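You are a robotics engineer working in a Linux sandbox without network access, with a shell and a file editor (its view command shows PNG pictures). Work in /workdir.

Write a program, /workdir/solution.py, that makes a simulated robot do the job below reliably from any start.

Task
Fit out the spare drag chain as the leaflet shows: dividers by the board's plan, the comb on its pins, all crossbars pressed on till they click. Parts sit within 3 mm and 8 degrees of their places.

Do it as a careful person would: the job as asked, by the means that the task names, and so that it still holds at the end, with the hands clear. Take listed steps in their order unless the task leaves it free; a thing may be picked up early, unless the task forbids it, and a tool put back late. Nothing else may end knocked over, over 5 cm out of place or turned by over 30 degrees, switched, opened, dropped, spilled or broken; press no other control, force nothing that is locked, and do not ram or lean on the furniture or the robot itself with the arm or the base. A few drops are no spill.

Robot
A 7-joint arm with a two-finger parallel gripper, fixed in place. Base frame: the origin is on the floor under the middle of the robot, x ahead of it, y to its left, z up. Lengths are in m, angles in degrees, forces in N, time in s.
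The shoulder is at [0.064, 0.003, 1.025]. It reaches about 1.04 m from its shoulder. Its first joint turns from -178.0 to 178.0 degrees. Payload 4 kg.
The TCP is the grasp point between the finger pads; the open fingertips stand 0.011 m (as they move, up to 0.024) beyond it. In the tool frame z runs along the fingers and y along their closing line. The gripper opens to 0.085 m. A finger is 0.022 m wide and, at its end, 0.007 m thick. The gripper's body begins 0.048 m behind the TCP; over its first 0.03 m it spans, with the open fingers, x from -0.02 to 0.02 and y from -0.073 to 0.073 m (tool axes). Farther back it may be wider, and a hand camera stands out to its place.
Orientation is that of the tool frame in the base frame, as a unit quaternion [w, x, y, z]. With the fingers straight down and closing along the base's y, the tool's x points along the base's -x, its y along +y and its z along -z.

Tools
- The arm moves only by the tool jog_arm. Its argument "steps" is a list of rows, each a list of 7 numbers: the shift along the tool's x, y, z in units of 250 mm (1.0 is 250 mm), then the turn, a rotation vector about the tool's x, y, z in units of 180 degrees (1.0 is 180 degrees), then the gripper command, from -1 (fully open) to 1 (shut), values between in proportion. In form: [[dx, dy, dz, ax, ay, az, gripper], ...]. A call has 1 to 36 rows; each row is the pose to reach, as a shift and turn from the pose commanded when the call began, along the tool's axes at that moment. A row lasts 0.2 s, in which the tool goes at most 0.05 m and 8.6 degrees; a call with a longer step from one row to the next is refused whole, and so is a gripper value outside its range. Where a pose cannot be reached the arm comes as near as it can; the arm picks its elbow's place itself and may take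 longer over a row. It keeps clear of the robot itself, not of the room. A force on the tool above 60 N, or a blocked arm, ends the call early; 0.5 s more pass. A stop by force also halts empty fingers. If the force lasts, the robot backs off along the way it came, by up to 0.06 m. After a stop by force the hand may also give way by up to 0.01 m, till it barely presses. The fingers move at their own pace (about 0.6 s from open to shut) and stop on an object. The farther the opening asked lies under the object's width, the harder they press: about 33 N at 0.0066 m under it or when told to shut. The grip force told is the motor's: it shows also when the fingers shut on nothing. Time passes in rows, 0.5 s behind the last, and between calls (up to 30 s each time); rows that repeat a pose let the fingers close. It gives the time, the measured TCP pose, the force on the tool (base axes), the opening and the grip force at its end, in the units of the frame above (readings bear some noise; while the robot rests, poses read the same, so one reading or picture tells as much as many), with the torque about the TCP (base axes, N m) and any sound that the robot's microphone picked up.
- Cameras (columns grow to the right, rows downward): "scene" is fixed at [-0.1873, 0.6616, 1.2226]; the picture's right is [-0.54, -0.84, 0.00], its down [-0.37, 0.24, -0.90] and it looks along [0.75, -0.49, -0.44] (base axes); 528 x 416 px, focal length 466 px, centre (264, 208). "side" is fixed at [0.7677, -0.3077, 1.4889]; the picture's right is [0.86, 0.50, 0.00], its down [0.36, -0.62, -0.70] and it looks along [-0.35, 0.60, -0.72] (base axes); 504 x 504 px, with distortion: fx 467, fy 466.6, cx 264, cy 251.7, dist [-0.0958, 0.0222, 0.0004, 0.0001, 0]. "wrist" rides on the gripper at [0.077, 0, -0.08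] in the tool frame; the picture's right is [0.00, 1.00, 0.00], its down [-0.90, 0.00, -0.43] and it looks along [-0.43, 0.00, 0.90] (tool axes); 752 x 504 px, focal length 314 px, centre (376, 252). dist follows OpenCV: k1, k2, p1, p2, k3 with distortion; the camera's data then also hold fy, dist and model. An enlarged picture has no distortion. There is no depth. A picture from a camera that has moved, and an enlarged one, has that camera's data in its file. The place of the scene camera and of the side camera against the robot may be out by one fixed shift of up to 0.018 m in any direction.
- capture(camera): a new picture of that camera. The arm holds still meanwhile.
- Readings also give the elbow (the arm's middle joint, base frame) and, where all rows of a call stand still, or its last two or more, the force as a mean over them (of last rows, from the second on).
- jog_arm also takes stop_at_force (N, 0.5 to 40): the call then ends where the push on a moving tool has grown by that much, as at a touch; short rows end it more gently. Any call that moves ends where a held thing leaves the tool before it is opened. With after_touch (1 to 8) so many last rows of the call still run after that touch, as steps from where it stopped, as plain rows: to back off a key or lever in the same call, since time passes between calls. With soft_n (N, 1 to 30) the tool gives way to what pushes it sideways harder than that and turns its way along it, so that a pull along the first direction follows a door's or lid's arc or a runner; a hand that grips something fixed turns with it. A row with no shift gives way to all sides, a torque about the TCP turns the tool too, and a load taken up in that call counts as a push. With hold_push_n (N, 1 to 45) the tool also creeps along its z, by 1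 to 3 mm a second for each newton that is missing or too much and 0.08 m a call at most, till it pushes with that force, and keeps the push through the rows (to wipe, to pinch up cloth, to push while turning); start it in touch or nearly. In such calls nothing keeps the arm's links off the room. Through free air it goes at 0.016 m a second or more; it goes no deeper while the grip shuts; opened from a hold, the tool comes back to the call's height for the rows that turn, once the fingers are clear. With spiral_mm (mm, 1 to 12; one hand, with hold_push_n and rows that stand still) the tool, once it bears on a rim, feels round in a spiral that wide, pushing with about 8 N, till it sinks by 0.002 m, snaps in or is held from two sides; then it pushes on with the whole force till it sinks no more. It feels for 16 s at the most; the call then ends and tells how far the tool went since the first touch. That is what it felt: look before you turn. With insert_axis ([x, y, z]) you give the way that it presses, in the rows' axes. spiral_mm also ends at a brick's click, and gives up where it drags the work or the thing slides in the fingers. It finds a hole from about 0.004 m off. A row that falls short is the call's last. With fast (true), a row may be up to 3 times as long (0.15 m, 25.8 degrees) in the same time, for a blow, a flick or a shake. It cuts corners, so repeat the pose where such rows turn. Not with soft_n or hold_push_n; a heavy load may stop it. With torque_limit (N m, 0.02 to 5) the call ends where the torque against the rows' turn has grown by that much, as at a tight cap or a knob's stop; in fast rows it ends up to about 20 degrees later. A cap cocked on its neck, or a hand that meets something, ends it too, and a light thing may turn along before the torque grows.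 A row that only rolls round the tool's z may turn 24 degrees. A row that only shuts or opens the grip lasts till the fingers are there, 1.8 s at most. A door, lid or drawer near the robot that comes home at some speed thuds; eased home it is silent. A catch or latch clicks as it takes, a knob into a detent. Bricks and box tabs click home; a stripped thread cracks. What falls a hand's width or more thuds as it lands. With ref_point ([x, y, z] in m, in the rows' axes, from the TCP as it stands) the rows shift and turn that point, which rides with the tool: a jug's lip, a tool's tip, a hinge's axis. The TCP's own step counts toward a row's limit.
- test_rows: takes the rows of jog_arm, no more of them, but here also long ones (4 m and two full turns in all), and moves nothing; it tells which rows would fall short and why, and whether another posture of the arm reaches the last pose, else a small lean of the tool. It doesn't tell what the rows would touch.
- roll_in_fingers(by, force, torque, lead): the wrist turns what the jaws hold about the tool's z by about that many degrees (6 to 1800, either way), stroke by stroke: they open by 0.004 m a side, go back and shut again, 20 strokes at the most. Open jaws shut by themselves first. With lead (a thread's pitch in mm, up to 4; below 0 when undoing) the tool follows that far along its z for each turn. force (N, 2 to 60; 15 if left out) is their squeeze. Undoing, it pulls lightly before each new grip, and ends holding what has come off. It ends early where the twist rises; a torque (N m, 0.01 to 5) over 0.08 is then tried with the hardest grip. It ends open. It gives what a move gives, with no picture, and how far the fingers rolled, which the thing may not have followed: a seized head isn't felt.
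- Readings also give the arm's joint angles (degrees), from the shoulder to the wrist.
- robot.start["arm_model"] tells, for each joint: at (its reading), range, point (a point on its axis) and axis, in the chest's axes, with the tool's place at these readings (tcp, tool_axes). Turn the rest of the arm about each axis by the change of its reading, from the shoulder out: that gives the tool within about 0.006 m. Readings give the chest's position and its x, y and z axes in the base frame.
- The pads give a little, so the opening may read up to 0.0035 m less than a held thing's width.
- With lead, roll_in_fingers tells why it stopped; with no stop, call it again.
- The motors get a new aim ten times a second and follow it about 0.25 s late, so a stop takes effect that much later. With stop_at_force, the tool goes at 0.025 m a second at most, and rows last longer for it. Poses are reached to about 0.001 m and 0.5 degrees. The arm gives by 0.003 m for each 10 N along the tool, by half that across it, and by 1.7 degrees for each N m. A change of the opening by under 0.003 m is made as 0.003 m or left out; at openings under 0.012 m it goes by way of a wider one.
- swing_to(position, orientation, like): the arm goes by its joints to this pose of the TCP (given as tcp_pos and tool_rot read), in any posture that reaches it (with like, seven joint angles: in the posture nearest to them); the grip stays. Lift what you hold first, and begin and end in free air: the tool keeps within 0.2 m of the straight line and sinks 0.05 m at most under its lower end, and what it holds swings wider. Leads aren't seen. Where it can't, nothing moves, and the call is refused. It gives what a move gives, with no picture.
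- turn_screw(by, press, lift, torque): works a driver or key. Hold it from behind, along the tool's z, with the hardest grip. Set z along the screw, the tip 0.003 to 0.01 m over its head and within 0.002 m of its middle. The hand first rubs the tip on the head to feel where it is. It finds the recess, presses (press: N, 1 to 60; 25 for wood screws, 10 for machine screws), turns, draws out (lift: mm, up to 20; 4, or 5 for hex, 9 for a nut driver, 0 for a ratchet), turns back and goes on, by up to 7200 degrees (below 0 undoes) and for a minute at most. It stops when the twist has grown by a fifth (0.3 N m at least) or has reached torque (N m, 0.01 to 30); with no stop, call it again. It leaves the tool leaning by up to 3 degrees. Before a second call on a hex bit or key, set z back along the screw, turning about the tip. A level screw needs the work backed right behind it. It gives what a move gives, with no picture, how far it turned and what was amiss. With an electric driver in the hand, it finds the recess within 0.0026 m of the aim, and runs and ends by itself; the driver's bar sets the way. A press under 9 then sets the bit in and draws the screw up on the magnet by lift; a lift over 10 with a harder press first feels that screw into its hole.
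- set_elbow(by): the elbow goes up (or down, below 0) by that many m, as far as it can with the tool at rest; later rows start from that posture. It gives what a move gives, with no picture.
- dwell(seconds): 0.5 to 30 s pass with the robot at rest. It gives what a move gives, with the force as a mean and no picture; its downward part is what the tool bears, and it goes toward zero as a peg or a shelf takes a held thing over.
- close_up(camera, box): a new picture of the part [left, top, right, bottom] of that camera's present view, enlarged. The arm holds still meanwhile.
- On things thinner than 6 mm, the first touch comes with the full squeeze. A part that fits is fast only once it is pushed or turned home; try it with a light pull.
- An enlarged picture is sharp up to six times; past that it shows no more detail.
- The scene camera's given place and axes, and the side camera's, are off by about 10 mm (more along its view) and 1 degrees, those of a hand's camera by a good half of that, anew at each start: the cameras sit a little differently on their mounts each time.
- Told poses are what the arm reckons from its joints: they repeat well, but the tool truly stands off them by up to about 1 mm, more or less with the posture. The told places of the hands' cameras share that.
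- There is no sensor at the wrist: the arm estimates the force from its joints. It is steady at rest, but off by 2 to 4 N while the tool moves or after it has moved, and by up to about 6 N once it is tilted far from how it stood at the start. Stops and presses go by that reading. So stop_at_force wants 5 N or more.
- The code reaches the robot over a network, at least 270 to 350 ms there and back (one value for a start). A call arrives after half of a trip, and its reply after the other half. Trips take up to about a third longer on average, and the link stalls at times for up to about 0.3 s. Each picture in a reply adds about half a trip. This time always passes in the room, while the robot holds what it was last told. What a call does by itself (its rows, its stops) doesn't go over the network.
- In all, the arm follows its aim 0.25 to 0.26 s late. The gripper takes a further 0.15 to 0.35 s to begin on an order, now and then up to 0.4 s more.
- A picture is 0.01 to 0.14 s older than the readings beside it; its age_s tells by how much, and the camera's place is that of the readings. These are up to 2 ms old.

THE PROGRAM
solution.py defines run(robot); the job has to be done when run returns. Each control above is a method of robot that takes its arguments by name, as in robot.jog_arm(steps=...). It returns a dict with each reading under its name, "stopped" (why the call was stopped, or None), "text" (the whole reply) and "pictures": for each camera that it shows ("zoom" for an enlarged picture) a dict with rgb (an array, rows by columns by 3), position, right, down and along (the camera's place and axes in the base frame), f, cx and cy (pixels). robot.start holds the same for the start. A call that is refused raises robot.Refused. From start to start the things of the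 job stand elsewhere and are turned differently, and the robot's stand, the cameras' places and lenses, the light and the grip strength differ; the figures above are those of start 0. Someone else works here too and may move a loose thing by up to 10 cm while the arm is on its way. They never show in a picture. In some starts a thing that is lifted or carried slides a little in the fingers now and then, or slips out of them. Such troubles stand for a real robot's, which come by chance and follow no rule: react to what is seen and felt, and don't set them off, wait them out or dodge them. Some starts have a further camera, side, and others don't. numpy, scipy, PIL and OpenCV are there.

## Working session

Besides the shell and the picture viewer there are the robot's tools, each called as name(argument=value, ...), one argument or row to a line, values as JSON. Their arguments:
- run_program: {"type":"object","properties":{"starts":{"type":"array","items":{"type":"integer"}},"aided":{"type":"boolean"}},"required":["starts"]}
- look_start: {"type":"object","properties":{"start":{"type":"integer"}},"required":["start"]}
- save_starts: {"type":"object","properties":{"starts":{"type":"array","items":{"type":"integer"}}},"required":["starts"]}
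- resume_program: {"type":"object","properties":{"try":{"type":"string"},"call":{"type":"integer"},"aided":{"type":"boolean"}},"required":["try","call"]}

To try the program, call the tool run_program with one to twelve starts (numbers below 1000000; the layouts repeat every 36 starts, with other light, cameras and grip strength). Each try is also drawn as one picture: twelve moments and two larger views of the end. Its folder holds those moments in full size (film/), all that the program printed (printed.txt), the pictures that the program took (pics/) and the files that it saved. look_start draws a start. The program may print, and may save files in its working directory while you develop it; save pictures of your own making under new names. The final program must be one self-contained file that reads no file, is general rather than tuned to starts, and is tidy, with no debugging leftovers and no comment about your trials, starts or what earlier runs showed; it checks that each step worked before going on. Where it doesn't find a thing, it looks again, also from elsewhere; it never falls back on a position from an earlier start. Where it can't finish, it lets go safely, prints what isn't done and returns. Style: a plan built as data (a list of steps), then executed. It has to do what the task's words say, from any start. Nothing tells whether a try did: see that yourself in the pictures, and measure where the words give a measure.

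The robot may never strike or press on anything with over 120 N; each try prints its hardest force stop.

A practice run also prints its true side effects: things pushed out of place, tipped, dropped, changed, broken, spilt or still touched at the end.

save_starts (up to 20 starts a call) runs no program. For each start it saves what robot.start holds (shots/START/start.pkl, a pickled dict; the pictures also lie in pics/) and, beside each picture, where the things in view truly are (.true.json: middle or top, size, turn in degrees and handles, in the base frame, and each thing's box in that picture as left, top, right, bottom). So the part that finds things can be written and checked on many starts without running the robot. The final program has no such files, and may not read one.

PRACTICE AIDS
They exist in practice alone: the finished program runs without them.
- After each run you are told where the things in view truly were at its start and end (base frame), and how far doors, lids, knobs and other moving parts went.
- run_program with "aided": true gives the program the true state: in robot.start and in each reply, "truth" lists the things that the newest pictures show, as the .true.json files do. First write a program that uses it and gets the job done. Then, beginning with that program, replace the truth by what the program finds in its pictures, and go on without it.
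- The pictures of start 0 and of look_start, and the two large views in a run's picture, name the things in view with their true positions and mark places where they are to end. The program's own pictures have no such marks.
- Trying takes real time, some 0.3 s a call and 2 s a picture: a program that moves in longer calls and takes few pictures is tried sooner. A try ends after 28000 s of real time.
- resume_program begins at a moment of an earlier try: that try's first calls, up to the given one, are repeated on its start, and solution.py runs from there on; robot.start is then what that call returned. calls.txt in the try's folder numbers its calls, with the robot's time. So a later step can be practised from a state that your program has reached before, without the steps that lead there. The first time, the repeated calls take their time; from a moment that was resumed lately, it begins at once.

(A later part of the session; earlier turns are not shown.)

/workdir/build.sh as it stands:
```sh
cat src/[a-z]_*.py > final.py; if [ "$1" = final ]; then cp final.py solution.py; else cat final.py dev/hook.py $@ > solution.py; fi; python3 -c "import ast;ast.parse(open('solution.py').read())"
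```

run_program(
  starts=[216,217,218,219,220,221,222,223,224,225,226,227],
  aided=false,
)

```text
start 216: the program ran to its end; ended at 920 s after 460 calls; force stops 0; side effects: none; picture: runs/035_start216/film.png
truly, at the start (base frame, m): yellow divider middle [0.407, 0.555, 0.764], turned -45.0 degrees; yellow divider middle [0.371, 0.59, 0.764], turned -45.0 degrees; yellow divider middle [0.346, 0.495, 0.764], turned -45.0 degrees; yellow divider middle [0.311, 0.53, 0.764], turned -45.0 degrees; yellow divider middle [0.286, 0.435, 0.764], turned -45.0 degrees; yellow divider middle [0.251, 0.47, 0.764], turned -45.0 degrees; strain relief comb middle [0.32, 0.261, 0.753], turned -169.0 degrees; blue crossbar middle [0.689, 0.244, 0.754], turned -45.0 degrees; blue crossbar middle [0.718, 0.216, 0.754], turned -45.0 degrees; blue crossbar middle [0.773, 0.108, 0.745], turned -77.0 degrees; blue crossbar middle [0.584, 0.198, 0.754], turned -135.0 degrees; blue crossbar middle [0.663, 0.14, 0.754], turned -2.0 degrees; blue crossbar middle [0.646, 0.016, 0.751], turned -115.0 degrees
truly, at the end (base frame, m): yellow divider middle [0.516, 0.391, 0.778], turned -45.0 degrees; yellow divider middle [0.439, 0.437, 0.778], turned -45.0 degrees; yellow divider middle [0.593, 0.283, 0.778], turned -45.0 degrees; yellow divider middle [0.532, 0.345, 0.778], turned -45.0 degrees; yellow divider middle [0.454, 0.453, 0.778], turned -45.0 degrees; yellow divider middle [0.609, 0.299, 0.778], turned -45.0 degrees; strain relief comb middle [0.418, 0.474, 0.778], turned 135.0 degrees; blue crossbar middle [0.539, 0.353, 0.801], turned -45.0 degrees; blue crossbar middle [0.57, 0.322, 0.801], turned -45.0 degrees; blue crossbar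 middle [0.601, 0.291, 0.801], turned -45.0 degrees; blue crossbar middle [0.446, 0.445, 0.801], turned 135.0 degrees; blue crossbar middle [0.508, 0.383, 0.801], turned 135.0 degrees; blue crossbar middle [0.477, 0.414, 0.801], turned -45.0 degrees; spare drag chain middle [0.524, 0.368, 0.775], turned -45.0 degrees; chain kit board middle [0.495, 0.34, 0.748], turned -45.0 degrees; chain leaflet middle [0.711, 0.561, 0.873], turned -42.0 degrees
The drag chain is fitted out.

start 217: the program ran to its end; ended at 858 s after 437 calls; force stops 0; side effects: none; picture: runs/035_start217/film.png
truly, at the start (base frame, m): yellow divider middle [0.371, 0.52, 0.764], turned -45.0 degrees; yellow divider middle [0.336, 0.555, 0.764], turned -45.0 degrees; yellow divider middle [0.311, 0.46, 0.764], turned -45.0 degrees; yellow divider middle [0.276, 0.495, 0.764], turned -45.0 degrees; yellow divider middle [0.251, 0.4, 0.764], turned -45.0 degrees; yellow divider middle [0.216, 0.435, 0.764], turned -45.0 degrees; strain relief comb middle [0.297, 0.239, 0.76], turned 100.0 degrees; blue crossbar middle [0.654, 0.209, 0.754], turned -45.0 degrees; blue crossbar middle [0.682, 0.18, 0.754], turned -45.0 degrees; blue crossbar middle [0.741, 0.174, 0.754], turned 122.0 degrees; blue crossbar middle [0.482, 0.089, 0.754], turned -118.0 degrees; blue crossbar middle [0.54, 0.028, 0.754], turned -50.0 degrees; blue crossbar middle [0.639, 0.003, 0.75], turned 67.0 degrees; spare drag chain middle [0.488, 0.332, 0.775], turned -45.0 degrees; chain kit board middle [0.46, 0.304, 0.748], turned -45.0 degrees; chain leaflet middle [0.627, 0.602, 0.873], turned -37.0 degrees
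truly, at the end (base frame, m): yellow divider middle [0.48, 0.355, 0.778], turned -45.0 degrees; yellow divider middle [0.404, 0.402, 0.778], turned -45.0 degrees; yellow divider middle [0.558, 0.247, 0.778], turned -45.0 degrees; yellow divider middle [0.496, 0.309, 0.778], turned -45.0 degrees; yellow divider middle [0.419, 0.417, 0.778], turned -45.0 degrees; yellow divider middle [0.573, 0.263, 0.778], turned -45.0 degrees; strain relief comb middle [0.383, 0.438, 0.778], turned 135.0 degrees; blue crossbar middle [0.503, 0.317, 0.801], turned -45.0 degrees; blue crossbar middle [0.534, 0.286, 0.801], turned -45.0 degrees; blue crossbar middle [0.565, 0.255, 0.801], turned 135.0 degrees; blue crossbar middle [0.411, 0.409, 0.801], turned -45.0 degrees; blue crossbar middle [0.442, 0.379, 0.801], turned -45.0 degrees; blue crossbar middle [0.473, 0.348, 0.801], turned 135.0 degrees; spare drag chain middle [0.488, 0.332, 0.775], turned -45.0 degrees; chain kit board middle [0.46, 0.304, 0.748], turned -45.0 degrees; chain leaflet middle [0.627, 0.602, 0.873], turned -37.0 degrees
The drag chain is fitted out.

start 218: the program ran to its end; ended at 868 s after 455 calls; force stops 0; side effects: none; picture: runs/035_start218/film.png
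truly, at the start (base frame, m): yellow divider middle [0.301, 0.661, 0.764], turned -45.0 degrees; yellow divider middle [0.265, 0.697, 0.764], turned -45.0 degrees; yellow divider middle [0.24, 0.601, 0.764], turned -45.0 degrees; yellow divider middle [0.205, 0.636, 0.764], turned -45.0 degrees; yellow divider middle [0.18, 0.541, 0.764], turned -45.0 degrees; yellow divider middle [0.145, 0.576, 0.764], turned -45.0 degrees; strain relief comb middle [0.252, 0.38, 0.762], turned 14.0 degrees; blue crossbar middle [0.583, 0.35, 0.754], turned -45.0 degrees; blue crossbar middle [0.612, 0.322, 0.754], turned -45.0 degrees; blue crossbar middle [0.67, 0.272, 0.752], turned 91.0 degrees; blue crossbar middle [0.438, 0.274, 0.754], turned -151.0 degrees; blue crossbar middle [0.443, 0.181, 0.754], turned 47.0 degrees; blue crossbar middle [0.506, 0.139, 0.754], turned -59.0 degrees
truly, at the end (base frame, m): yellow divider middle [0.41, 0.498, 0.778], turned -45.0 degrees; yellow divider middle [0.333, 0.543, 0.778], turned -45.0 degrees; yellow divider middle [0.487, 0.389, 0.778], turned -45.0 degrees; yellow divider middle [0.425, 0.451, 0.778], turned -45.0 degrees; yellow divider middle [0.348, 0.559, 0.778], turned -45.0 degrees; yellow divider middle [0.503, 0.405, 0.778], turned -45.0 degrees; strain relief comb middle [0.312, 0.579, 0.778], turned -45.0 degrees; blue crossbar middle [0.433, 0.459, 0.801], turned -45.0 degrees; blue crossbar middle [0.464, 0.428, 0.801], turned -45.0 degrees; blue crossbar middle [0.494, 0.397, 0.801], turned 135.0 degrees; blue crossbar middle [0.371, 0.52, 0.801], turned -45.0 degrees; blue crossbar middle [0.34, 0.551, 0.801], turned -45.0 degrees; blue crossbar middle [0.402, 0.489, 0.801], turned -45.0 degrees; spare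 drag chain middle [0.417, 0.474, 0.775], turned -45.0 degrees; chain kit board middle [0.389, 0.446, 0.748], turned -45.0 degrees; chain leaflet middle [0.675, 0.631, 0.873], turned -48.0 degrees
The drag chain is fitted out.

start 219: the program ran to its end; ended at 957 s after 495 calls; force stops 0; side effects: none; picture: runs/035_start219/film.png
truly, at the start (base frame, m): yellow divider middle [0.407, 0.626, 0.764], turned -45.0 degrees; yellow divider middle [0.371, 0.661, 0.764], turned -45.0 degrees; yellow divider middle [0.346, 0.566, 0.764], turned -45.0 degrees; yellow divider middle [0.311, 0.601, 0.764], turned -45.0 degrees; yellow divider middle [0.286, 0.506, 0.764], turned -45.0 degrees; yellow divider middle [0.251, 0.541, 0.764], turned -45.0 degrees; strain relief comb middle [0.254, 0.402, 0.753], turned 54.0 degrees; blue crossbar middle [0.689, 0.315, 0.754], turned -45.0 degrees; blue crossbar middle [0.718, 0.286, 0.754], turned -45.0 degrees; blue crossbar middle [0.776, 0.214, 0.751], turned 52.0 degrees; blue crossbar middle [0.56, 0.253, 0.754], turned -169.0 degrees; blue crossbar middle [0.567, 0.132, 0.754], turned -51.0 degrees; blue crossbar middle [0.655, 0.184, 0.754], turned -98.0 degrees; spare drag chain middle [0.523, 0.438, 0.775], turned -45.0 degrees; chain kit board middle [0.495, 0.41, 0.748], turned -45.0 degrees
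truly, at the end (base frame, m): yellow divider middle [0.516, 0.462, 0.778], turned -46.0 degrees; yellow divider middle [0.439, 0.508, 0.778], turned -45.0 degrees; yellow divider middle [0.593, 0.354, 0.778], turned -45.0 degrees; yellow divider middle [0.531, 0.416, 0.778], turned -44.0 degrees; yellow divider middle [0.454, 0.524, 0.778], turned -45.0 degrees; yellow divider middle [0.608, 0.37, 0.778], turned -45.0 degrees; strain relief comb middle [0.418, 0.544, 0.778], turned -45.0 degrees; blue crossbar middle [0.539, 0.423, 0.801], turned -45.0 degrees; blue crossbar middle [0.57, 0.392, 0.801], turned -45.0 degrees; blue crossbar middle [0.601, 0.362, 0.801], turned 135.0 degrees; blue crossbar middle [0.477, 0.485, 0.801], turned 135.0 degrees; blue crossbar middle [0.446, 0.516, 0.801], turned -45.0 degrees; blue crossbar middle [0.508, 0.454, 0.801], turned -45.0 degrees; spare drag chain middle [0.524, 0.439, 0.775], turned -45.0 degrees; chain kit board middle [0.495, 0.41, 0.748], turned -45.0 degrees; chain leaflet middle [0.74, 0.657, 0.873], turned -60.0 degrees
Trying again: a divider slipped out of the fingers.
Trying again: a crossbar slipped out of the fingers.
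The drag chain is fitted out.

start 220: the program ran to its end; ended at 879 s after 465 calls; force stops 0; side effects: none; picture: runs/035_start220/film.png
truly, at the start (base frame, m): yellow divider middle [0.407, 0.626, 0.764], turned -45.0 degrees; yellow divider middle [0.371, 0.661, 0.764], turned -45.0 degrees; yellow divider middle [0.346, 0.566, 0.764], turned -45.0 degrees; yellow divider middle [0.311, 0.601, 0.764], turned -45.0 degrees; yellow divider middle [0.286, 0.506, 0.764], turned -45.0 degrees; yellow divider middle [0.251, 0.541, 0.764], turned -45.0 degrees; strain relief comb middle [0.332, 0.491, 0.762], turned 158.0 degrees; blue crossbar middle [0.689, 0.315, 0.754], turned -45.0 degrees; blue crossbar middle [0.718, 0.286, 0.754], turned -45.0 degrees; blue crossbar middle [0.761, 0.196, 0.745], turned 120.0 degrees; blue crossbar middle [0.624, 0.238, 0.754], turned 104.0 degrees; blue crossbar middle [0.568, 0.112, 0.753], turned -7.0 degrees; blue crossbar middle [0.702, 0.111, 0.745], turned 121.0 degrees; chain kit board middle [0.495, 0.41, 0.748], turned -45.0 degrees; spare drag chain middle [0.523, 0.438, 0.775], turned -45.0 degrees
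truly, at the end (base frame, m): yellow divider middle [0.516, 0.462, 0.778], turned -45.0 degrees; yellow divider middle [0.439, 0.507, 0.778], turned -45.0 degrees; yellow divider middle [0.593, 0.354, 0.778], turned -45.0 degrees; yellow divider middle [0.531, 0.416, 0.778], turned -45.0 degrees; yellow divider middle [0.454, 0.523, 0.778], turned -45.0 degrees; yellow divider middle [0.609, 0.369, 0.778], turned -45.0 degrees; strain relief comb middle [0.418, 0.543, 0.778], turned 135.0 degrees; blue crossbar middle [0.539, 0.423, 0.801], turned -45.0 degrees; blue crossbar middle [0.57, 0.392, 0.801], turned -45.0 degrees; blue crossbar middle [0.601, 0.362, 0.801], turned 135.0 degrees; blue crossbar middle [0.477, 0.485, 0.801], turned 135.0 degrees; blue crossbar middle [0.446, 0.516, 0.801], turned 135.0 degrees; blue crossbar middle [0.508, 0.454, 0.801], turned 135.0 degrees; spare drag chain middle [0.524, 0.439, 0.775], turned -45.0 degrees; chain kit board middle [0.495, 0.41, 0.748], turned -45.0 degrees; chain leaflet middle [0.637, 0.701, 0.873], turned -40.0 degrees
The drag chain is fitted out.

start 221: the program ran to its end; ended at 871 s after 448 calls; force stops 0; side effects: none; picture: runs/035_start221/film.png
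truly, at the start (base frame, m): yellow divider middle [0.407, 0.626, 0.764], turned -45.0 degrees; yellow divider middle [0.371, 0.661, 0.764], turned -45.0 degrees; yellow divider middle [0.346, 0.566, 0.764], turned -45.0 degrees; yellow divider middle [0.311, 0.601, 0.764], turned -45.0 degrees; yellow divider middle [0.286, 0.506, 0.764], turned -45.0 degrees; yellow divider middle [0.251, 0.541, 0.764], turned -45.0 degrees; strain relief comb middle [0.293, 0.38, 0.759], turned -23.0 degrees; blue crossbar middle [0.689, 0.315, 0.754], turned -45.0 degrees; blue crossbar middle [0.718, 0.286, 0.754], turned -45.0 degrees; blue crossbar middle [0.753, 0.154, 0.745], turned -139.0 degrees; blue crossbar middle [0.549, 0.26, 0.754], turned -58.0 degrees; blue crossbar middle [0.626, 0.194, 0.754], turned -45.0 degrees; blue crossbar middle [0.583, 0.102, 0.753], turned -76.0 degrees
truly, at the end (base frame, m): yellow divider middle [0.516, 0.462, 0.778], turned -45.0 degrees; yellow divider middle [0.439, 0.508, 0.778], turned -45.0 degrees; yellow divider middle [0.593, 0.354, 0.778], turned -45.0 degrees; yellow divider middle [0.531, 0.416, 0.778], turned -45.0 degrees; yellow divider middle [0.455, 0.524, 0.778], turned -45.0 degrees; yellow divider middle [0.609, 0.369, 0.778], turned -45.0 degrees; strain relief comb middle [0.418, 0.544, 0.778], turned -45.0 degrees; blue crossbar middle [0.539, 0.423, 0.801], turned -45.0 degrees; blue crossbar middle [0.601, 0.362, 0.801], turned -45.0 degrees; blue crossbar middle [0.57, 0.392, 0.801], turned -45.0 degrees; blue crossbar middle [0.477, 0.485, 0.801], turned -44.0 degrees; blue crossbar middle [0.508, 0.454, 0.801], turned -44.0 degrees; blue crossbar middle [0.446, 0.516, 0.801], turned -46.0 degrees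; spare drag chain middle [0.524, 0.439, 0.775], turned -45.0 degrees; chain kit board middle [0.495, 0.41, 0.748], turned -45.0 degrees; chain leaflet middle [0.7, 0.61, 0.873], turned -47.0 degrees
The drag chain is fitted out.

start 222: the program ran to its end; ended at 1142 s after 559 calls; force stops 0; side effects: none; picture: runs/035_start222/film.png
truly, at the start (base frame, m): yellow divider middle [0.23, 0.661, 0.764], turned -45.0 degrees; yellow divider middle [0.194, 0.697, 0.764], turned -45.0 degrees; yellow divider middle [0.17, 0.601, 0.764], turned -45.0 degrees; yellow divider middle [0.134, 0.636, 0.764], turned -45.0 degrees; yellow divider middle [0.11, 0.541, 0.764], turned -45.0 degrees; yellow divider middle [0.074, 0.576, 0.764], turned -45.0 degrees; strain relief comb middle [0.158, 0.499, 0.762], turned -59.0 degrees; blue crossbar middle [0.547, 0.422, 0.754], turned -17.0 degrees; blue crossbar middle [0.552, 0.314, 0.754], turned -179.0 degrees; blue crossbar middle [0.642, 0.262, 0.745], turned -4.0 degrees; blue crossbar middle [0.384, 0.25, 0.754], turned -112.0 degrees; blue crossbar middle [0.449, 0.23, 0.754], turned -45.0 degrees; blue crossbar middle [0.547, 0.185, 0.75], turned 36.0 degrees; chain kit board middle [0.318, 0.445, 0.748], turned -45.0 degrees; spare drag chain middle [0.346, 0.474, 0.775], turned -45.0 degrees
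truly, at the end (base frame, m): yellow divider middle [0.354, 0.45, 0.778], turned -45.0 degrees; yellow divider middle [0.261, 0.544, 0.778], turned -45.0 degrees; yellow divider middle [0.431, 0.405, 0.778], turned -45.0 degrees; yellow divider middle [0.416, 0.39, 0.778], turned -45.0 degrees; yellow divider middle [0.339, 0.497, 0.778], turned -45.0 degrees; yellow divider middle [0.277, 0.559, 0.778], turned -45.0 degrees; strain relief comb middle [0.241, 0.579, 0.778], turned -45.0 degrees; blue crossbar middle [0.424, 0.397, 0.801], turned -45.0 degrees; blue crossbar middle [0.362, 0.459, 0.801], turned 135.0 degrees; blue crossbar middle [0.393, 0.428, 0.801], turned 136.0 degrees; blue crossbar middle [0.269, 0.551, 0.801], turned 135.0 degrees; blue crossbar middle [0.3, 0.52, 0.801], turned -45.0 degrees; blue crossbar middle [0.331, 0.489, 0.801], turned 135.0 degrees; spare drag chain middle [0.346, 0.474, 0.775], turned -45.0 degrees; chain kit board middle [0.318, 0.446, 0.748], turned -45.0 degrees; chain leaflet middle [0.556, 0.691, 0.873], turned -53.0 degrees
Stopped: a crossbar is not seen to be in its place. Not done: crossbar of link 1 checked; crossbar of link 2 checked; crossbar of link 3 checked; crossbar of link 4 checked; crossbar of link 5 checked; crossbar of link 6 checked

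start 223: the program ran to its end; ended at 970 s after 475 calls; force stops 0; side effects: none; picture: runs/035_start223/film.png
truly, at the start (base frame, m): yellow divider middle [0.336, 0.484, 0.764], turned -45.0 degrees; yellow divider middle [0.301, 0.52, 0.764], turned -45.0 degrees; yellow divider middle [0.276, 0.424, 0.764], turned -45.0 degrees; yellow divider middle [0.24, 0.46, 0.764], turned -45.0 degrees; yellow divider middle [0.216, 0.364, 0.764], turned -45.0 degrees; yellow divider middle [0.18, 0.4, 0.764], turned -45.0 degrees; strain relief comb middle [0.247, 0.303, 0.762], turned 128.0 degrees; blue crossbar middle [0.619, 0.173, 0.754], turned -45.0 degrees; blue crossbar middle [0.702, 0.206, 0.754], turned -101.0 degrees; blue crossbar middle [0.789, 0.133, 0.745], turned -34.0 degrees; blue crossbar middle [0.527, 0.081, 0.754], turned -45.0 degrees; blue crossbar middle [0.555, 0.053, 0.754], turned -45.0 degrees; blue crossbar middle [0.679, 0.043, 0.745], turned -42.0 degrees; spare drag chain middle [0.453, 0.297, 0.775], turned -45.0 degrees; chain kit board middle [0.424, 0.269, 0.748], turned -45.0 degrees; green hose plug middle [0.786, 0.071, 0.747], turned -45.0 degrees
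truly, at the end (base frame, m): yellow divider middle [0.445, 0.321, 0.778], turned -45.0 degrees; yellow divider middle [0.367, 0.366, 0.778], turned -45.0 degrees; yellow divider middle [0.522, 0.212, 0.778], turned -45.0 degrees; yellow divider middle [0.461, 0.274, 0.778], turned -45.0 degrees; yellow divider middle [0.384, 0.382, 0.778], turned -45.0 degrees; yellow divider middle [0.538, 0.228, 0.778], turned -44.0 degrees; strain relief comb middle [0.347, 0.402, 0.778], turned 135.0 degrees; blue crossbar middle [0.437, 0.312, 0.801], turned -45.0 degrees; blue crossbar middle [0.499, 0.251, 0.801], turned 135.0 degrees; blue crossbar middle [0.53, 0.22, 0.801], turned 135.0 degrees; blue crossbar middle [0.376, 0.374, 0.801], turned -45.0 degrees; blue crossbar middle [0.406, 0.343, 0.801], turned -45.0 degrees; blue crossbar middle [0.468, 0.282, 0.801], turned -45.0 degrees; spare drag chain middle [0.453, 0.297, 0.775], turned -45.0 degrees; chain kit board middle [0.424, 0.269, 0.748], turned -45.0 degrees; chain leaflet middle [0.593, 0.473, 0.873], turned -45.0 degrees
The drag chain is fitted out.

start 224: the program ran to its end; ended at 856 s after 446 calls; force stops 0; side effects: none; picture: runs/035_start224/film.png
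truly, at the start (base frame, m): yellow divider middle [0.301, 0.59, 0.764], turned -45.0 degrees; yellow divider middle [0.265, 0.626, 0.764], turned -45.0 degrees; yellow divider middle [0.24, 0.53, 0.764], turned -45.0 degrees; yellow divider middle [0.205, 0.566, 0.764], turned -45.0 degrees; yellow divider middle [0.18, 0.47, 0.764], turned -45.0 degrees; yellow divider middle [0.145, 0.506, 0.764], turned -45.0 degrees; strain relief comb middle [0.262, 0.361, 0.762], turned 130.0 degrees; blue crossbar middle [0.583, 0.279, 0.754], turned -45.0 degrees; blue crossbar middle [0.646, 0.245, 0.754], turned 180.0 degrees; blue crossbar middle [0.692, 0.179, 0.745], turned -27.0 degrees; blue crossbar middle [0.442, 0.107, 0.754], turned -31.0 degrees; blue crossbar middle [0.58, 0.148, 0.754], turned 56.0 degrees; blue crossbar middle [0.488, 0.043, 0.745], turned 45.0 degrees
truly, at the end (base frame, m): yellow divider middle [0.41, 0.426, 0.778], turned -45.0 degrees; yellow divider middle [0.333, 0.473, 0.778], turned -45.0 degrees; yellow divider middle [0.486, 0.318, 0.778], turned -45.0 degrees; yellow divider middle [0.425, 0.38, 0.778], turned -45.0 degrees; yellow divider middle [0.348, 0.488, 0.778], turned -45.0 degrees; yellow divider middle [0.502, 0.334, 0.778], turned -46.0 degrees; strain relief comb middle [0.312, 0.509, 0.778], turned 135.0 degrees; blue crossbar middle [0.433, 0.388, 0.801], turned -45.0 degrees; blue crossbar middle [0.464, 0.357, 0.801], turned -45.0 degrees; blue crossbar middle [0.494, 0.326, 0.801], turned -45.0 degrees; blue crossbar middle [0.34, 0.48, 0.801], turned 135.0 degrees; blue crossbar middle [0.402, 0.419, 0.801], turned 135.0 degrees; blue crossbar middle [0.371, 0.449, 0.801], turned 135.0 degrees; spare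 drag chain middle [0.417, 0.403, 0.775], turned -45.0 degrees; chain kit board middle [0.389, 0.375, 0.748], turned -45.0 degrees; chain leaflet middle [0.573, 0.652, 0.873], turned -55.0 degrees
The drag chain is fitted out.

start 225: the program ran to its end; ended at 870 s after 446 calls; force stops 0; side effects: none; picture: runs/035_start225/film.png
truly, at the start (base frame, m): yellow divider middle [0.23, 0.661, 0.764], turned -45.0 degrees; yellow divider middle [0.194, 0.697, 0.764], turned -45.0 degrees; yellow divider middle [0.17, 0.601, 0.764], turned -45.0 degrees; yellow divider middle [0.134, 0.636, 0.764], turned -45.0 degrees; yellow divider middle [0.11, 0.541, 0.764], turned -45.0 degrees; yellow divider middle [0.074, 0.576, 0.764], turned -45.0 degrees; strain relief comb middle [0.175, 0.351, 0.758], turned -173.0 degrees; blue crossbar middle [0.513, 0.35, 0.754], turned -45.0 degrees; blue crossbar middle [0.615, 0.403, 0.745], turned -134.0 degrees; blue crossbar middle [0.598, 0.283, 0.754], turned -171.0 degrees; blue crossbar middle [0.389, 0.277, 0.754], turned 59.0 degrees; blue crossbar middle [0.449, 0.23, 0.754], turned -45.0 degrees; blue crossbar middle [0.496, 0.216, 0.754], turned -45.0 degrees; spare drag chain middle [0.346, 0.474, 0.775], turned -45.0 degrees; chain kit board middle [0.318, 0.445, 0.748], turned -45.0 degrees; chain leaflet middle [0.457, 0.756, 0.873], turned -50.0 degrees
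truly, at the end (base frame, m): yellow divider middle [0.339, 0.497, 0.778], turned -45.0 degrees; yellow divider middle [0.262, 0.543, 0.778], turned 135.0 degrees; yellow divider middle [0.416, 0.389, 0.778], turned -45.0 degrees; yellow divider middle [0.354, 0.451, 0.778], turned -45.0 degrees; yellow divider middle [0.278, 0.559, 0.778], turned -45.0 degrees; yellow divider middle [0.432, 0.404, 0.778], turned -45.0 degrees; strain relief comb middle [0.241, 0.58, 0.778], turned 135.0 degrees; blue crossbar middle [0.362, 0.459, 0.801], turned -45.0 degrees; blue crossbar middle [0.424, 0.397, 0.801], turned 135.0 degrees; blue crossbar middle [0.393, 0.428, 0.801], turned -45.0 degrees; blue crossbar middle [0.27, 0.551, 0.801], turned -45.0 degrees; blue crossbar middle [0.3, 0.52, 0.801], turned -45.0 degrees; blue crossbar middle [0.331, 0.489, 0.801], turned -45.0 degrees; spare drag chain middle [0.347, 0.474, 0.775], turned -45.0 degrees; chain kit board middle [0.318, 0.446, 0.748], turned -45.0 degrees; chain leaflet middle [0.457, 0.756, 0.873], turned -50.0 degrees
The drag chain is fitted out.

start 226: the program ran to its end; ended at 946 s after 494 calls; force stops 0; side effects: none; picture: runs/035_start226/film.png
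truly, at the start (base frame, m): yellow divider middle [0.336, 0.626, 0.764], turned -45.0 degrees; yellow divider middle [0.301, 0.661, 0.764], turned -45.0 degrees; yellow divider middle [0.276, 0.566, 0.764], turned -45.0 degrees; yellow divider middle [0.24, 0.601, 0.764], turned -45.0 degrees; yellow divider middle [0.216, 0.506, 0.764], turned -45.0 degrees; yellow divider middle [0.18, 0.541, 0.764], turned -45.0 degrees; strain relief comb middle [0.306, 0.391, 0.762], turned -121.0 degrees; blue crossbar middle [0.605, 0.434, 0.754], turned 41.0 degrees; blue crossbar middle [0.726, 0.358, 0.745], turned -129.0 degrees; blue crossbar middle [0.677, 0.284, 0.754], turned 31.0 degrees; blue crossbar middle [0.465, 0.28, 0.754], turned -128.0 degrees; blue crossbar middle [0.555, 0.194, 0.754], turned -45.0 degrees; blue crossbar middle [0.612, 0.163, 0.754], turned -73.0 degrees; chain kit board middle [0.424, 0.41, 0.748], turned -45.0 degrees; spare drag chain middle [0.453, 0.438, 0.775], turned -45.0 degrees
truly, at the end (base frame, m): yellow divider middle [0.446, 0.462, 0.778], turned -45.0 degrees; yellow divider middle [0.368, 0.508, 0.778], turned -45.0 degrees; yellow divider middle [0.522, 0.354, 0.778], turned -45.0 degrees; yellow divider middle [0.461, 0.415, 0.778], turned -45.0 degrees; yellow divider middle [0.383, 0.524, 0.778], turned -44.0 degrees; yellow divider middle [0.538, 0.369, 0.778], turned -45.0 degrees; strain relief comb middle [0.347, 0.544, 0.778], turned 134.0 degrees; blue crossbar middle [0.499, 0.392, 0.801], turned -45.0 degrees; blue crossbar middle [0.53, 0.362, 0.801], turned -45.0 degrees; blue crossbar middle [0.468, 0.423, 0.801], turned -45.0 degrees; blue crossbar middle [0.376, 0.516, 0.801], turned 135.0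 degrees; blue crossbar middle [0.407, 0.485, 0.801], turned -45.0 degrees; blue crossbar middle [0.437, 0.454, 0.801], turned -45.0 degrees; spare drag chain middle [0.453, 0.439, 0.775], turned -45.0 degrees; chain kit board middle [0.424, 0.41, 0.748], turned -45.0 degrees; chain leaflet middle [0.59, 0.673, 0.873], turned -46.0 degrees
The drag chain is fitted out.

start 227: the program ran to its end; ended at 949 s after 466 calls; force stops 0; side effects: none; picture: runs/035_start227/film.png
truly, at the start (base frame, m): yellow divider middle [0.371, 0.59, 0.764], turned -45.0 degrees; yellow divider middle [0.336, 0.626, 0.764], turned -45.0 degrees; yellow divider middle [0.311, 0.53, 0.764], turned -45.0 degrees; yellow divider middle [0.276, 0.566, 0.764], turned -45.0 degrees; yellow divider middle [0.251, 0.47, 0.764], turned -45.0 degrees; yellow divider middle [0.216, 0.506, 0.764], turned -45.0 degrees; strain relief comb middle [0.23, 0.411, 0.762], turned -170.0 degrees; blue crossbar middle [0.685, 0.367, 0.754], turned -81.0 degrees; blue crossbar middle [0.682, 0.251, 0.754], turned -45.0 degrees; blue crossbar middle [0.747, 0.243, 0.754], turned -69.0 degrees; blue crossbar middle [0.507, 0.206, 0.754], turned 154.0 degrees; blue crossbar middle [0.59, 0.159, 0.754], turned -45.0 degrees; blue crossbar middle [0.653, 0.124, 0.754], turned 25.0 degrees; chain kit board middle [0.46, 0.375, 0.748], turned -45.0 degrees; spare drag chain middle [0.488, 0.403, 0.775], turned -45.0 degrees
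truly, at the end (base frame, m): yellow divider middle [0.48, 0.426, 0.778], turned -45.0 degrees; yellow divider middle [0.403, 0.473, 0.778], turned -45.0 degrees; yellow divider middle [0.557, 0.318, 0.778], turned -45.0 degrees; yellow divider middle [0.496, 0.38, 0.778], turned -45.0 degrees; yellow divider middle [0.419, 0.489, 0.778], turned -45.0 degrees; yellow divider middle [0.573, 0.335, 0.778], turned -45.0 degrees; strain relief comb middle [0.382, 0.509, 0.778], turned 135.0 degrees; blue crossbar middle [0.534, 0.357, 0.801], turned -45.0 degrees; blue crossbar middle [0.503, 0.388, 0.801], turned -45.0 degrees; blue crossbar middle [0.565, 0.326, 0.801], turned -45.0 degrees; blue crossbar middle [0.411, 0.48, 0.801], turned 135.0 degrees; blue crossbar middle [0.442, 0.45, 0.801], turned -45.0 degrees; blue crossbar middle [0.473, 0.419, 0.801], turned 135.0 degrees; spare drag chain middle [0.488, 0.403, 0.775], turned -45.0 degrees; chain kit board middle [0.46, 0.375, 0.748], turned -45.0 degrees; chain leaflet middle [0.73, 0.565, 0.873], turned -45.0 degrees
The drag chain is fitted out.
```

```bash
cd /workdir && ls runs/035_start222 | head; ls runs/035_start222/pics | tail -30; tail -40 runs/035_start222/calls.txt | cut -c1-200; cat dev/show.py; cat dev/hook.py
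```

```text
calls.txt
film
film.png
pics
printed.txt
solution.py
582_zoom.json
582_zoom.png
584_zoom.json
584_zoom.png
586_zoom.json
586_zoom.png
588_zoom.json
588_zoom.png
591_zoom.json
591_zoom.png
593_zoom.json
593_zoom.png
595_zoom.json
595_zoom.png
598_zoom.json
598_zoom.png
600_zoom.json
600_zoom.png
603_zoom.json
603_zoom.png
605_zoom.json
605_zoom.png
607_zoom.json
607_zoom.png
609_zoom.json
609_zoom.png
611_zoom.json
611_zoom.png
613_zoom.json
613_zoom.png
520 1042.2 s jog_arm
521 1043.4 s jog_arm
522 1045.4 s jog_arm
523 1046.7 s jog_arm
524 1048.8 s jog_arm
525 1053.0 s jog_arm
526 1053.4 s close_up
527 1057.7 s jog_arm
528 1058.1 s close_up
529 1060.5 s jog_arm
530 1060.9 s close_up
531 1064.8 s jog_arm
532 1065.2 s close_up
533 1069.3 s jog_arm
534 1069.7 s close_up
535 1072.8 s jog_arm
536 1078.2 s swing_to
537 1078.6 s close_up
538 1083.5 s jog_arm
539 1083.8 s close_up
540 1090.4 s jog_arm
541 1090.7 s close_up
542 1095.5 s jog_arm
543 1095.9 s close_up
544 1101.5 s jog_arm
545 1101.9 s close_up
546 1109.2 s jog_arm
547 1111.0 s jog_arm
548 1111.4 s close_up
549 1118.3 s jog_arm
550 1118.7 s close_up
551 1125.0 s jog_arm
552 1125.4 s close_up
553 1130.3 s jog_arm
554 1130.7 s close_up
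555 1135.9 s jog_arm
556 1136.3 s close_up
557 1139.6 s jog_arm
558 1140.0 s close_up
559 1141.5 s jog_arm
exec(open('dev/lib.py').read())
R=Run(sys.argv[1]); cols=int(sys.argv[2]); sc=float(sys.argv[3]); ims=[]
for n in map(int,sys.argv[4:]):
    v=R.view(n); im=v.rgb.copy()
    cs=[c for c in R.C if n in c['views']]
    if cs and not os.environ.get('RAW'):
        c=max(cs,key=lambda c:c['merit']); kind,g,vs,S=R.call(c); pose=Pose(*c['pose'])
        pts,nn,e,f=match_outline(kind,pose,v,S,1.0)
        for p,ok in zip(v.project(pose(pts)),f): cv2.circle(im,(int(round(p[0])),int(round(p[1]))),1 if sc>0.7 else 2,(0,255,0) if ok else (255,0,0),-1)
    if os.environ.get('CROP'): im=im[:,126:626]
    im=cv2.resize(im,None,fx=sc,fy=sc,interpolation=cv2.INTER_AREA).clip(0,255).astype(np.uint8); cv2.putText(im,str(n),(3,14),0,0.5,(255,0,0),1); ims.append(im)
save('m',tile(ims,cols))


# ======== development logging (not part of the final program)
import pickle as _pk, time as _tm, traceback as _tb
_LOG = open('log.txt', 'w'); _JL = open('joints.txt', 'w'); _VIEWS = []; _J = [None]; _T = [0.0]; _N = [0]; _TRUTH = []
np.set_printoptions(suppress=True, linewidth=200, precision=2)
def _log(*a): print(f'[{_N[0]} {_T[0]:.0f}s]', *a, file=_LOG, flush=True)
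def _d(pose):
    j = _J[0]; q = j.kit.inv() @ pose if j and j.kit else pose
    return f'{q.p.round(1)} yaw {azimuth(q.R[:,0]):.1f} pitch {np.degrees(np.arcsin(np.clip(q.R[2,0],-1,1))):.1f} roll {azimuth(q.R[2,::-1]):.1f}'
def _tr(kind, p):
    c = [t for t in _TRUTH if kind.name in t['name']]
    if not c: return ''
    t = min(c, key=lambda t: np.linalg.norm(1000 * np.array(t['centre']) - p)); k = _J[0].kit
    return f" |true-est {((1000*np.array(t['centre'])-p)@k.R).round(1)} yaw {wrap(t['yaw']-azimuth(k.R[:,0])):.0f} tilt {t['tilt']}"
class _Robot:
    def __init__(s, r): s._r = r; s.start = r.start; s.Refused = r.Refused
    def __getattr__(s, n):
        f = getattr(s._r, n)
        def g(**k):
            o = f(**k); _N[0] += 1; _T[0] = o.get('time_s', _T[0]); s.last = o
            if 'truth' in o and n == 'close_up': _TRUTH[:] = o['truth']
            if o.get('stopped') or 'out of reach' in o['text'] or o.get('heard'):
                _log('  !', n, o.get('stopped'), 'REACH' if 'out of reach' in o['text'] else '', o.get('heard'), 'F', np.round(o.get('contact_force'), 1), 'w', o.get('width'), 'J', np.round(o.get('joint angles')))
            if 'joint angles' in o and n != 'close_up': print(_N[0], n, np.round(o['joint angles']).astype(int), np.round(o['tcp_pos'], 3), np.round(o['elbow'], 2), file=_JL, flush=True)
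            return o
        return g
def _wrap(owner, name, after=None, before=None):
    f = getattr(owner, name) if owner else globals()[name]
    def g(*a, **k):
        m = before(*a, **k) if before else None
        r = f(*a, **k)
        if after: after(r, m, *a, **k)
        return r
    setattr(owner, name, g) if owner else globals().__setitem__(name, g)
def _pp(p): return (p.p, p.R)
def _pic(v, m, j, *a, **k):
    v.n = _N[0]
    _VIEWS.append(dict(n=_N[0], tool=_pp(j.arm.tool), width=j.arm.width, mount=_pp(j.mount), kit=j.kit and _pp(j.kit), truth=list(_TRUTH)))
_CALLS = []
def _fit(r, m, kind, guess, views, clutter, *a):
    _CALLS.append(dict(kind=kind.name, guess=_pp(guess), views=[v.n for v in views], solids=[(_pp(p), h) for p, h in clutter.solids.boxes], twins=[(_pp(p), h) for p, h in clutter.twins.boxes], args=a, pose=_pp(r[0]), merit=r[1], by=_tb.extract_stack()[-3].name))
    if _CALLS[-1]['by'] in ('pick', 'measure_slide', 'is_seen_in'):
        q = guess.inv() @ r[0]
        _log('   ', _CALLS[-1]['by'], kind.name, q.p.round(1), rotvec_of(q.R).round(1), f'merit {r[1]:.2f}', _tr(kind, r[0].p))
_wrap(Bench, 'picture', _pic); _wrap(None, 'fit_pose', _fit)
_wrap(None, 'fit_labels', lambda r, m, *a: _log('labels', r[0].p.round(1), round(azimuth(r[0].R[:, 0]), 2), r[1].p.round(1), rotvec_of(r[1].R), np.round(r[2], 2)))
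_wrap(None, 'read_cells', lambda r, m, *a: _log('cells', ''.join({True: 'Y', False: '.', None: '?'}[v] for v in r.values())))
_wrap(Bench, 'survey', lambda r, m, j, kind, v, **k: [_log('  survey', len(v), p.kind.name, _d(p.pose), _tr(p.kind, p.pose.p)) for p in j.loose if p not in m], lambda j, *a, **k: list(j.loose))
_wrap(Bench, 'inspect', lambda r, m, j, p: _log('inspect', r, p.kind.name, _d(p.pose), np.array([c['merit'] for c in _CALLS[m:]]), _tr(p.kind, p.pose.p)), lambda *a: len(_CALLS))
def _cg(r, m, j, p, seat):
    if not r.grasp: return _log(f'    grasp cost NONE cpu {_tm.process_time() - m:.1f}')
    g, goal = r.grasp, r.goal; a, b = p.pose @ g.askew @ g.tool, goal @ g.tool
    _log(f'    grasp cost {r.cost:.1f} w {g.width}/{g.opening} pad {pad_area(p.kind, g)} skew {misalignment(g.askew, Pose()):.0f} lean {lean_of(a):.0f}/{lean_of(b):.0f} head {j.arm.heading(a):.0f}/{j.arm.heading(b):.0f} strain {j.arm.strain(a):.1f}/{j.arm.strain(b):.1f} to {_d(goal)} cpu {_tm.process_time() - m:.1f}')
_wrap(Job, 'choose_move', _cg, lambda *a: _tm.process_time())
_wrap(Job, 'lay_aside', None, lambda j, p: _log('    ASIDE', p.kind.name, _d(p.pose)))
_wrap(Job, 'drag', None, lambda j, p, tool, shift: _log('    DRAG at', _d(tool @ Pose((0, 0, tip_reach(0)))), 'by', (shift @ j.kit.R).round()))
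_wrap(Job, 'pick', lambda r, m, j, *a: _log('    picked w', j.arm.width, 'J', np.round(j.robot.last['joint angles'])))
_wrap(Arm, 'set_opening', lambda r, m, arm, o: o == 0 and _log('    shut', round(arm.width, 1), _d(arm.tool @ Pose((0, 0, tip_reach(max(arm.width, 0)))))))
def _go(r, m, arm, goal, *a, **k):
    if k.get('pushing'): _log('    push: over aim', ((arm.tool.p - goal.p) @ _J[0].kit.R).round(1), 'F', (arm.force @ _J[0].kit.R).round(1))
_wrap(Arm, 'go', _go)
_wrap(Job, '__init__', lambda r, m, j, *a: _J.__setitem__(0, j))
_wrap(Trouble, '__init__', lambda r, m, t, *a: _log('TROUBLE', *a))
_wrap(None, 'spot_leaflet', lambda r, m, v, kit: _log('leaflet', round(r[0], 2), r[1].p.round(), round(azimuth(r[1].R[:, 0]), 1), _d(r[1])))
_wrap(None, 'ribs_seen', lambda r, m, *a: _log('    ribs', r and round(r, 1)))
for _n in ('fit', 'press'): _wrap(Job, _n, None, lambda j, seat, _n=_n: _log('STEP', _n, seat.kind.name, seat.pose.p.round()))
_run = run
def run(robot):
    try: _run(_Robot(robot))
    finally:
        _log('end cpu', round(_tm.process_time()))
        _pk.dump((_VIEWS, _CALLS), open('dev.pkl', 'wb'))
```

View /workdir/runs/035_start222/film.png

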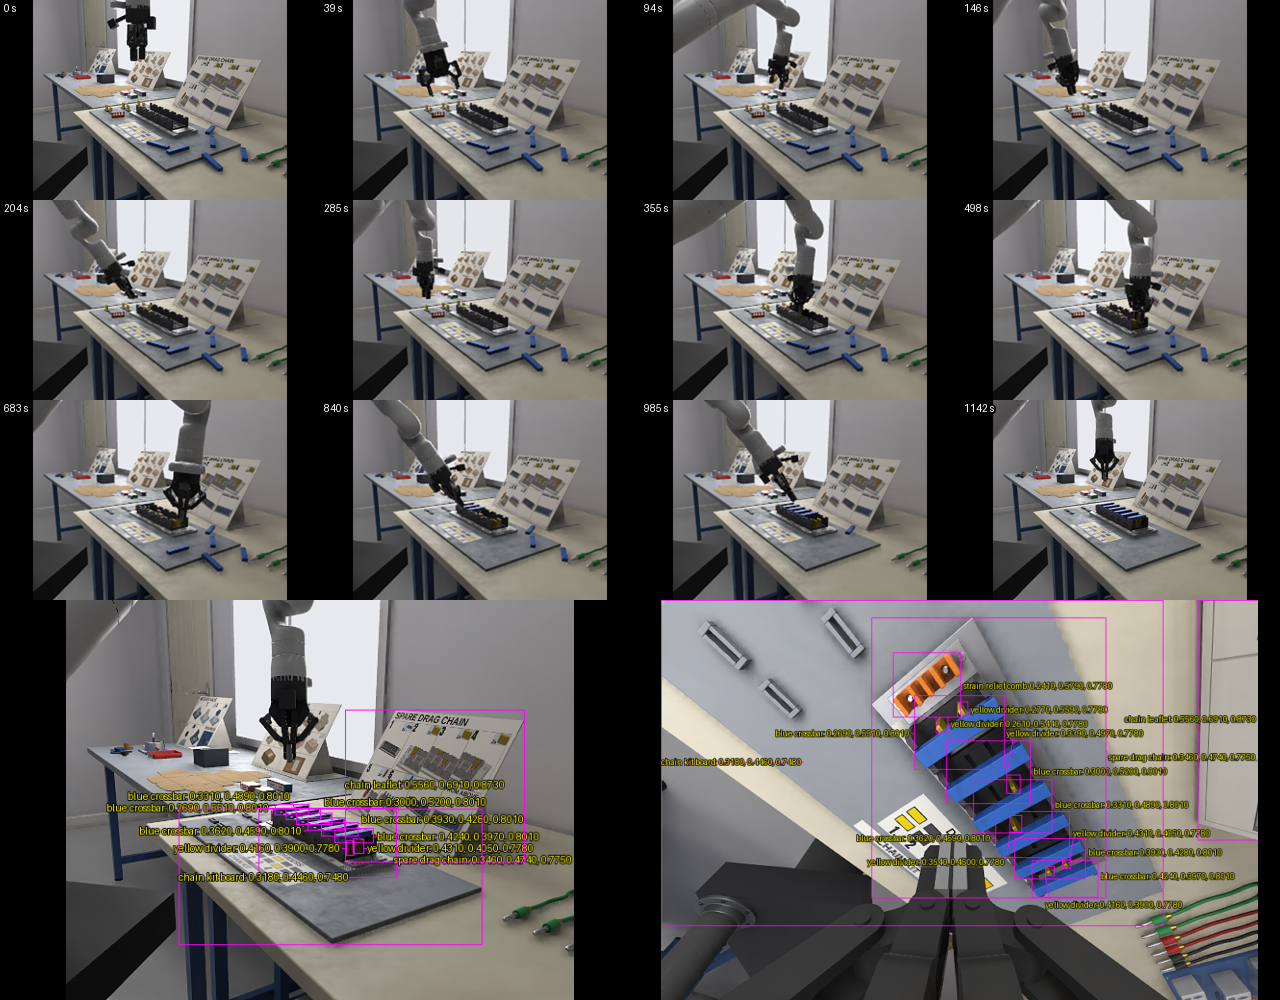

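```bash
cd /workdir && cat > dev/t30.py <<'E'
import cv2,numpy as np,sys
d=sys.argv[1]; ims=[]
for n in sys.argv[2:]:
    im=cv2.imread(f'runs/{d}/pics/{n}_zoom.png'); im=cv2.resize(im,None,fx=0.55,fy=0.55,interpolation=cv2.INTER_AREA); cv2.putText(im,n,(3,14),0,0.5,(0,0,255),1); ims.append(im)
while len(ims)%3: ims.append(ims[0]*0)
cv2.imwrite('pics/m.png',np.vstack([np.hstack(ims[i:i+3]) for i in range(0,len(ims),3)]))
E
python3 dev/t30.py 035_start222 582 584 586 588 591 593 595 598 600 609 611 613; ls runs/035_start222/pics | tail -40 | tr '\n' ' '; cat dev/lib.py
```

```text
550_zoom.json 550_zoom.png 559_zoom.json 559_zoom.png 568_zoom.json 568_zoom.png 570_zoom.json 570_zoom.png 580_zoom.json 580_zoom.png 582_zoom.json 582_zoom.png 584_zoom.json 584_zoom.png 586_zoom.json 586_zoom.png 588_zoom.json 588_zoom.png 591_zoom.json 591_zoom.png 593_zoom.json 593_zoom.png 595_zoom.json 595_zoom.png 598_zoom.json 598_zoom.png 600_zoom.json 600_zoom.png 603_zoom.json 603_zoom.png 605_zoom.json 605_zoom.png 607_zoom.json 607_zoom.png 609_zoom.json 609_zoom.png 611_zoom.json 611_zoom.png 613_zoom.json 613_zoom.png import glob,time,pickle,json,os,sys
exec(''.join(open(f).read() for f in sorted(glob.glob('src/[a-z]_*.py'))))
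def things(i):
    T={}
    for f in glob.glob(f'shots/{i%36}/pics/*.true.json'):
        for t in json.load(open(f))['things']: T[(t['name'],tuple(t['centre']))]=t
    return list(T.values())
def true_kit(i):
    d=[t for t in things(i) if 'divider' in t['name']]
    R=turn('z',d[0]['yaw']); p=np.mean([t['centre'] for t in d],0)*1000-R@vec(-240,5,15)
    return Pose(p,R)
LOGS={int(f.split('start')[1].split('/')[0]):f for f in sorted(glob.glob('runs/01[12]_start*/log.pkl'))}
def loadlog(i):
    L=pickle.load(open(LOGS[i],'rb')); return L,Pose(*L['kit']),Pose(*L['mount'])
def save(name,im): cv2.imwrite('pics/'+name+'.png',np.clip(im,0,255).astype(np.uint8)[:,:,::-1])
def tile(ims,cols):
    h=max(i.shape[0] for i in ims); w=max(i.shape[1] for i in ims)
    M=np.zeros((h*((len(ims)+cols-1)//cols),w*cols,3),np.float32)
    for k,i in enumerate(ims): M[k//cols*h:k//cols*h+i.shape[0],k%cols*w:k%cols*w+i.shape[1]]=i
    return M
def pic(path,mount=Pose()):
    d=json.load(open(path[:-4]+'.json')); d['rgb']=cv2.imread(path)[:,:,::-1].copy(); return View(d,mount)
np.set_printoptions(suppress=True,linewidth=200,precision=2)
def recal(i):
    f=f'dev/cache{i}.pkl'
    L,kit,mount=loadlog(i)
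    if not os.path.exists(f):
        vs=[View(L[t],mount) for t in ['cal0','cal1','cal2','cal3','survey','barsA','combA','combB']]
        k2,m2,sh=fit_labels(vs,[kit]*len(vs),Pose(),True); pickle.dump((k2.p,k2.R,m2.p,m2.R),open(f,'wb'))
    a,b,c,d=pickle.load(open(f,'rb')); return L,Pose(a,b),Pose(c,d)
def overlay(kind,pose,v,solids,r=50,size=320):
    c=v.project(pose.p); s=r/v.scale(pose.p); k=size/2/s
    im=cv2.warpAffine(v.rgb,np.array([[k,0,size/2-c[0]*k],[0,k,size/2-c[1]*k]]),(size,size),flags=cv2.INTER_CUBIC)
    pts,n,e,f=match_outline(kind,pose,v,solids,1.0)
    for p,ok in zip(v.project(pose(pts)),f):
        q=(p-c)*k+size/2; cv2.circle(im,(int(round(q[0])),int(round(q[1]))),1,(0,255,0) if ok else (255,0,0),-1)
    return im
def desc(kit,pose):
    q=kit.inv()@pose; return f"{q.p.round(1)} yaw {azimuth(q.R[:,0]):.1f} tilt {angle_between(q.R[:,2],UP):.1f}"
KINDS=(DIVIDER,COMB,CROSSBAR); KIND={k.name:k for k in KINDS}
class Run:
    def __init__(s,name):
        s.dir=f'runs/{name}' if os.path.isdir(f'runs/{name}') else glob.glob(f'runs/{name}*')[0]; s.V,s.C=pickle.load(open(s.dir+'/dev.pkl','rb')); s.F=dict(zip([v['n'] for v in s.V],sorted(glob.glob(s.dir+'/pics/*_zoom.json'),key=lambda f:int(f.split('/')[-1].split('_')[0])))); s.V={v['n']:v for v in s.V}
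        ns=list(s.V)[5:8]; s.gains=white_balance([s.view(n) for n in ns],s.kit(list(s.V)[9]))
    def view(s,n):
        d=s.V[n]; f=s.F[n][:-5]; p=json.load(open(f+'.json')); p['rgb']=cv2.imread(f+'.png')[:,:,::-1].copy()
        w=max(d['width'],0); v=View(p,Pose(*d['mount']),fingers(w,w).at(Pose(*d['tool']))); v.n=n; v.gains=getattr(s,'gains',1.0); return v
    def kit(s,n): return Pose(*s.V[n]['kit'])
    def call(s,c): return KIND[c['kind']],Pose(*c['guess']),[s.view(n) for n in c['views']],Clutter(Solids((Pose(*p),h) for p,h in c['solids']),Solids((Pose(*p),h) for p,h in c.get('twins',[])))
```

View /workdir/pics/m.png

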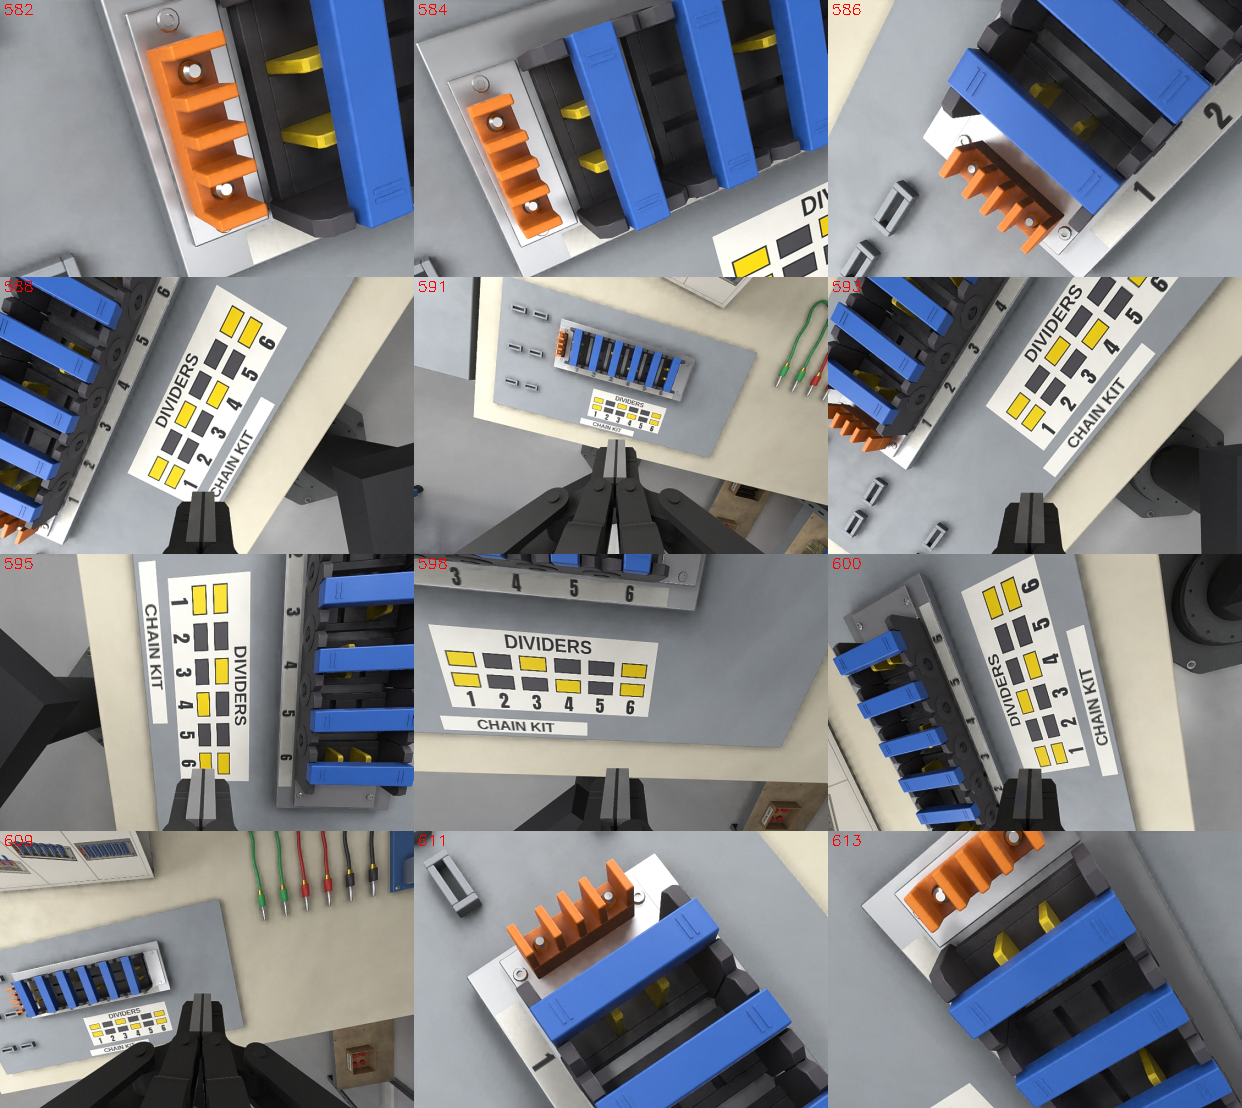

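```bash
cd /workdir && cp solution.py dev/final_035.py && sh build.sh
```

```text
(no output)
```

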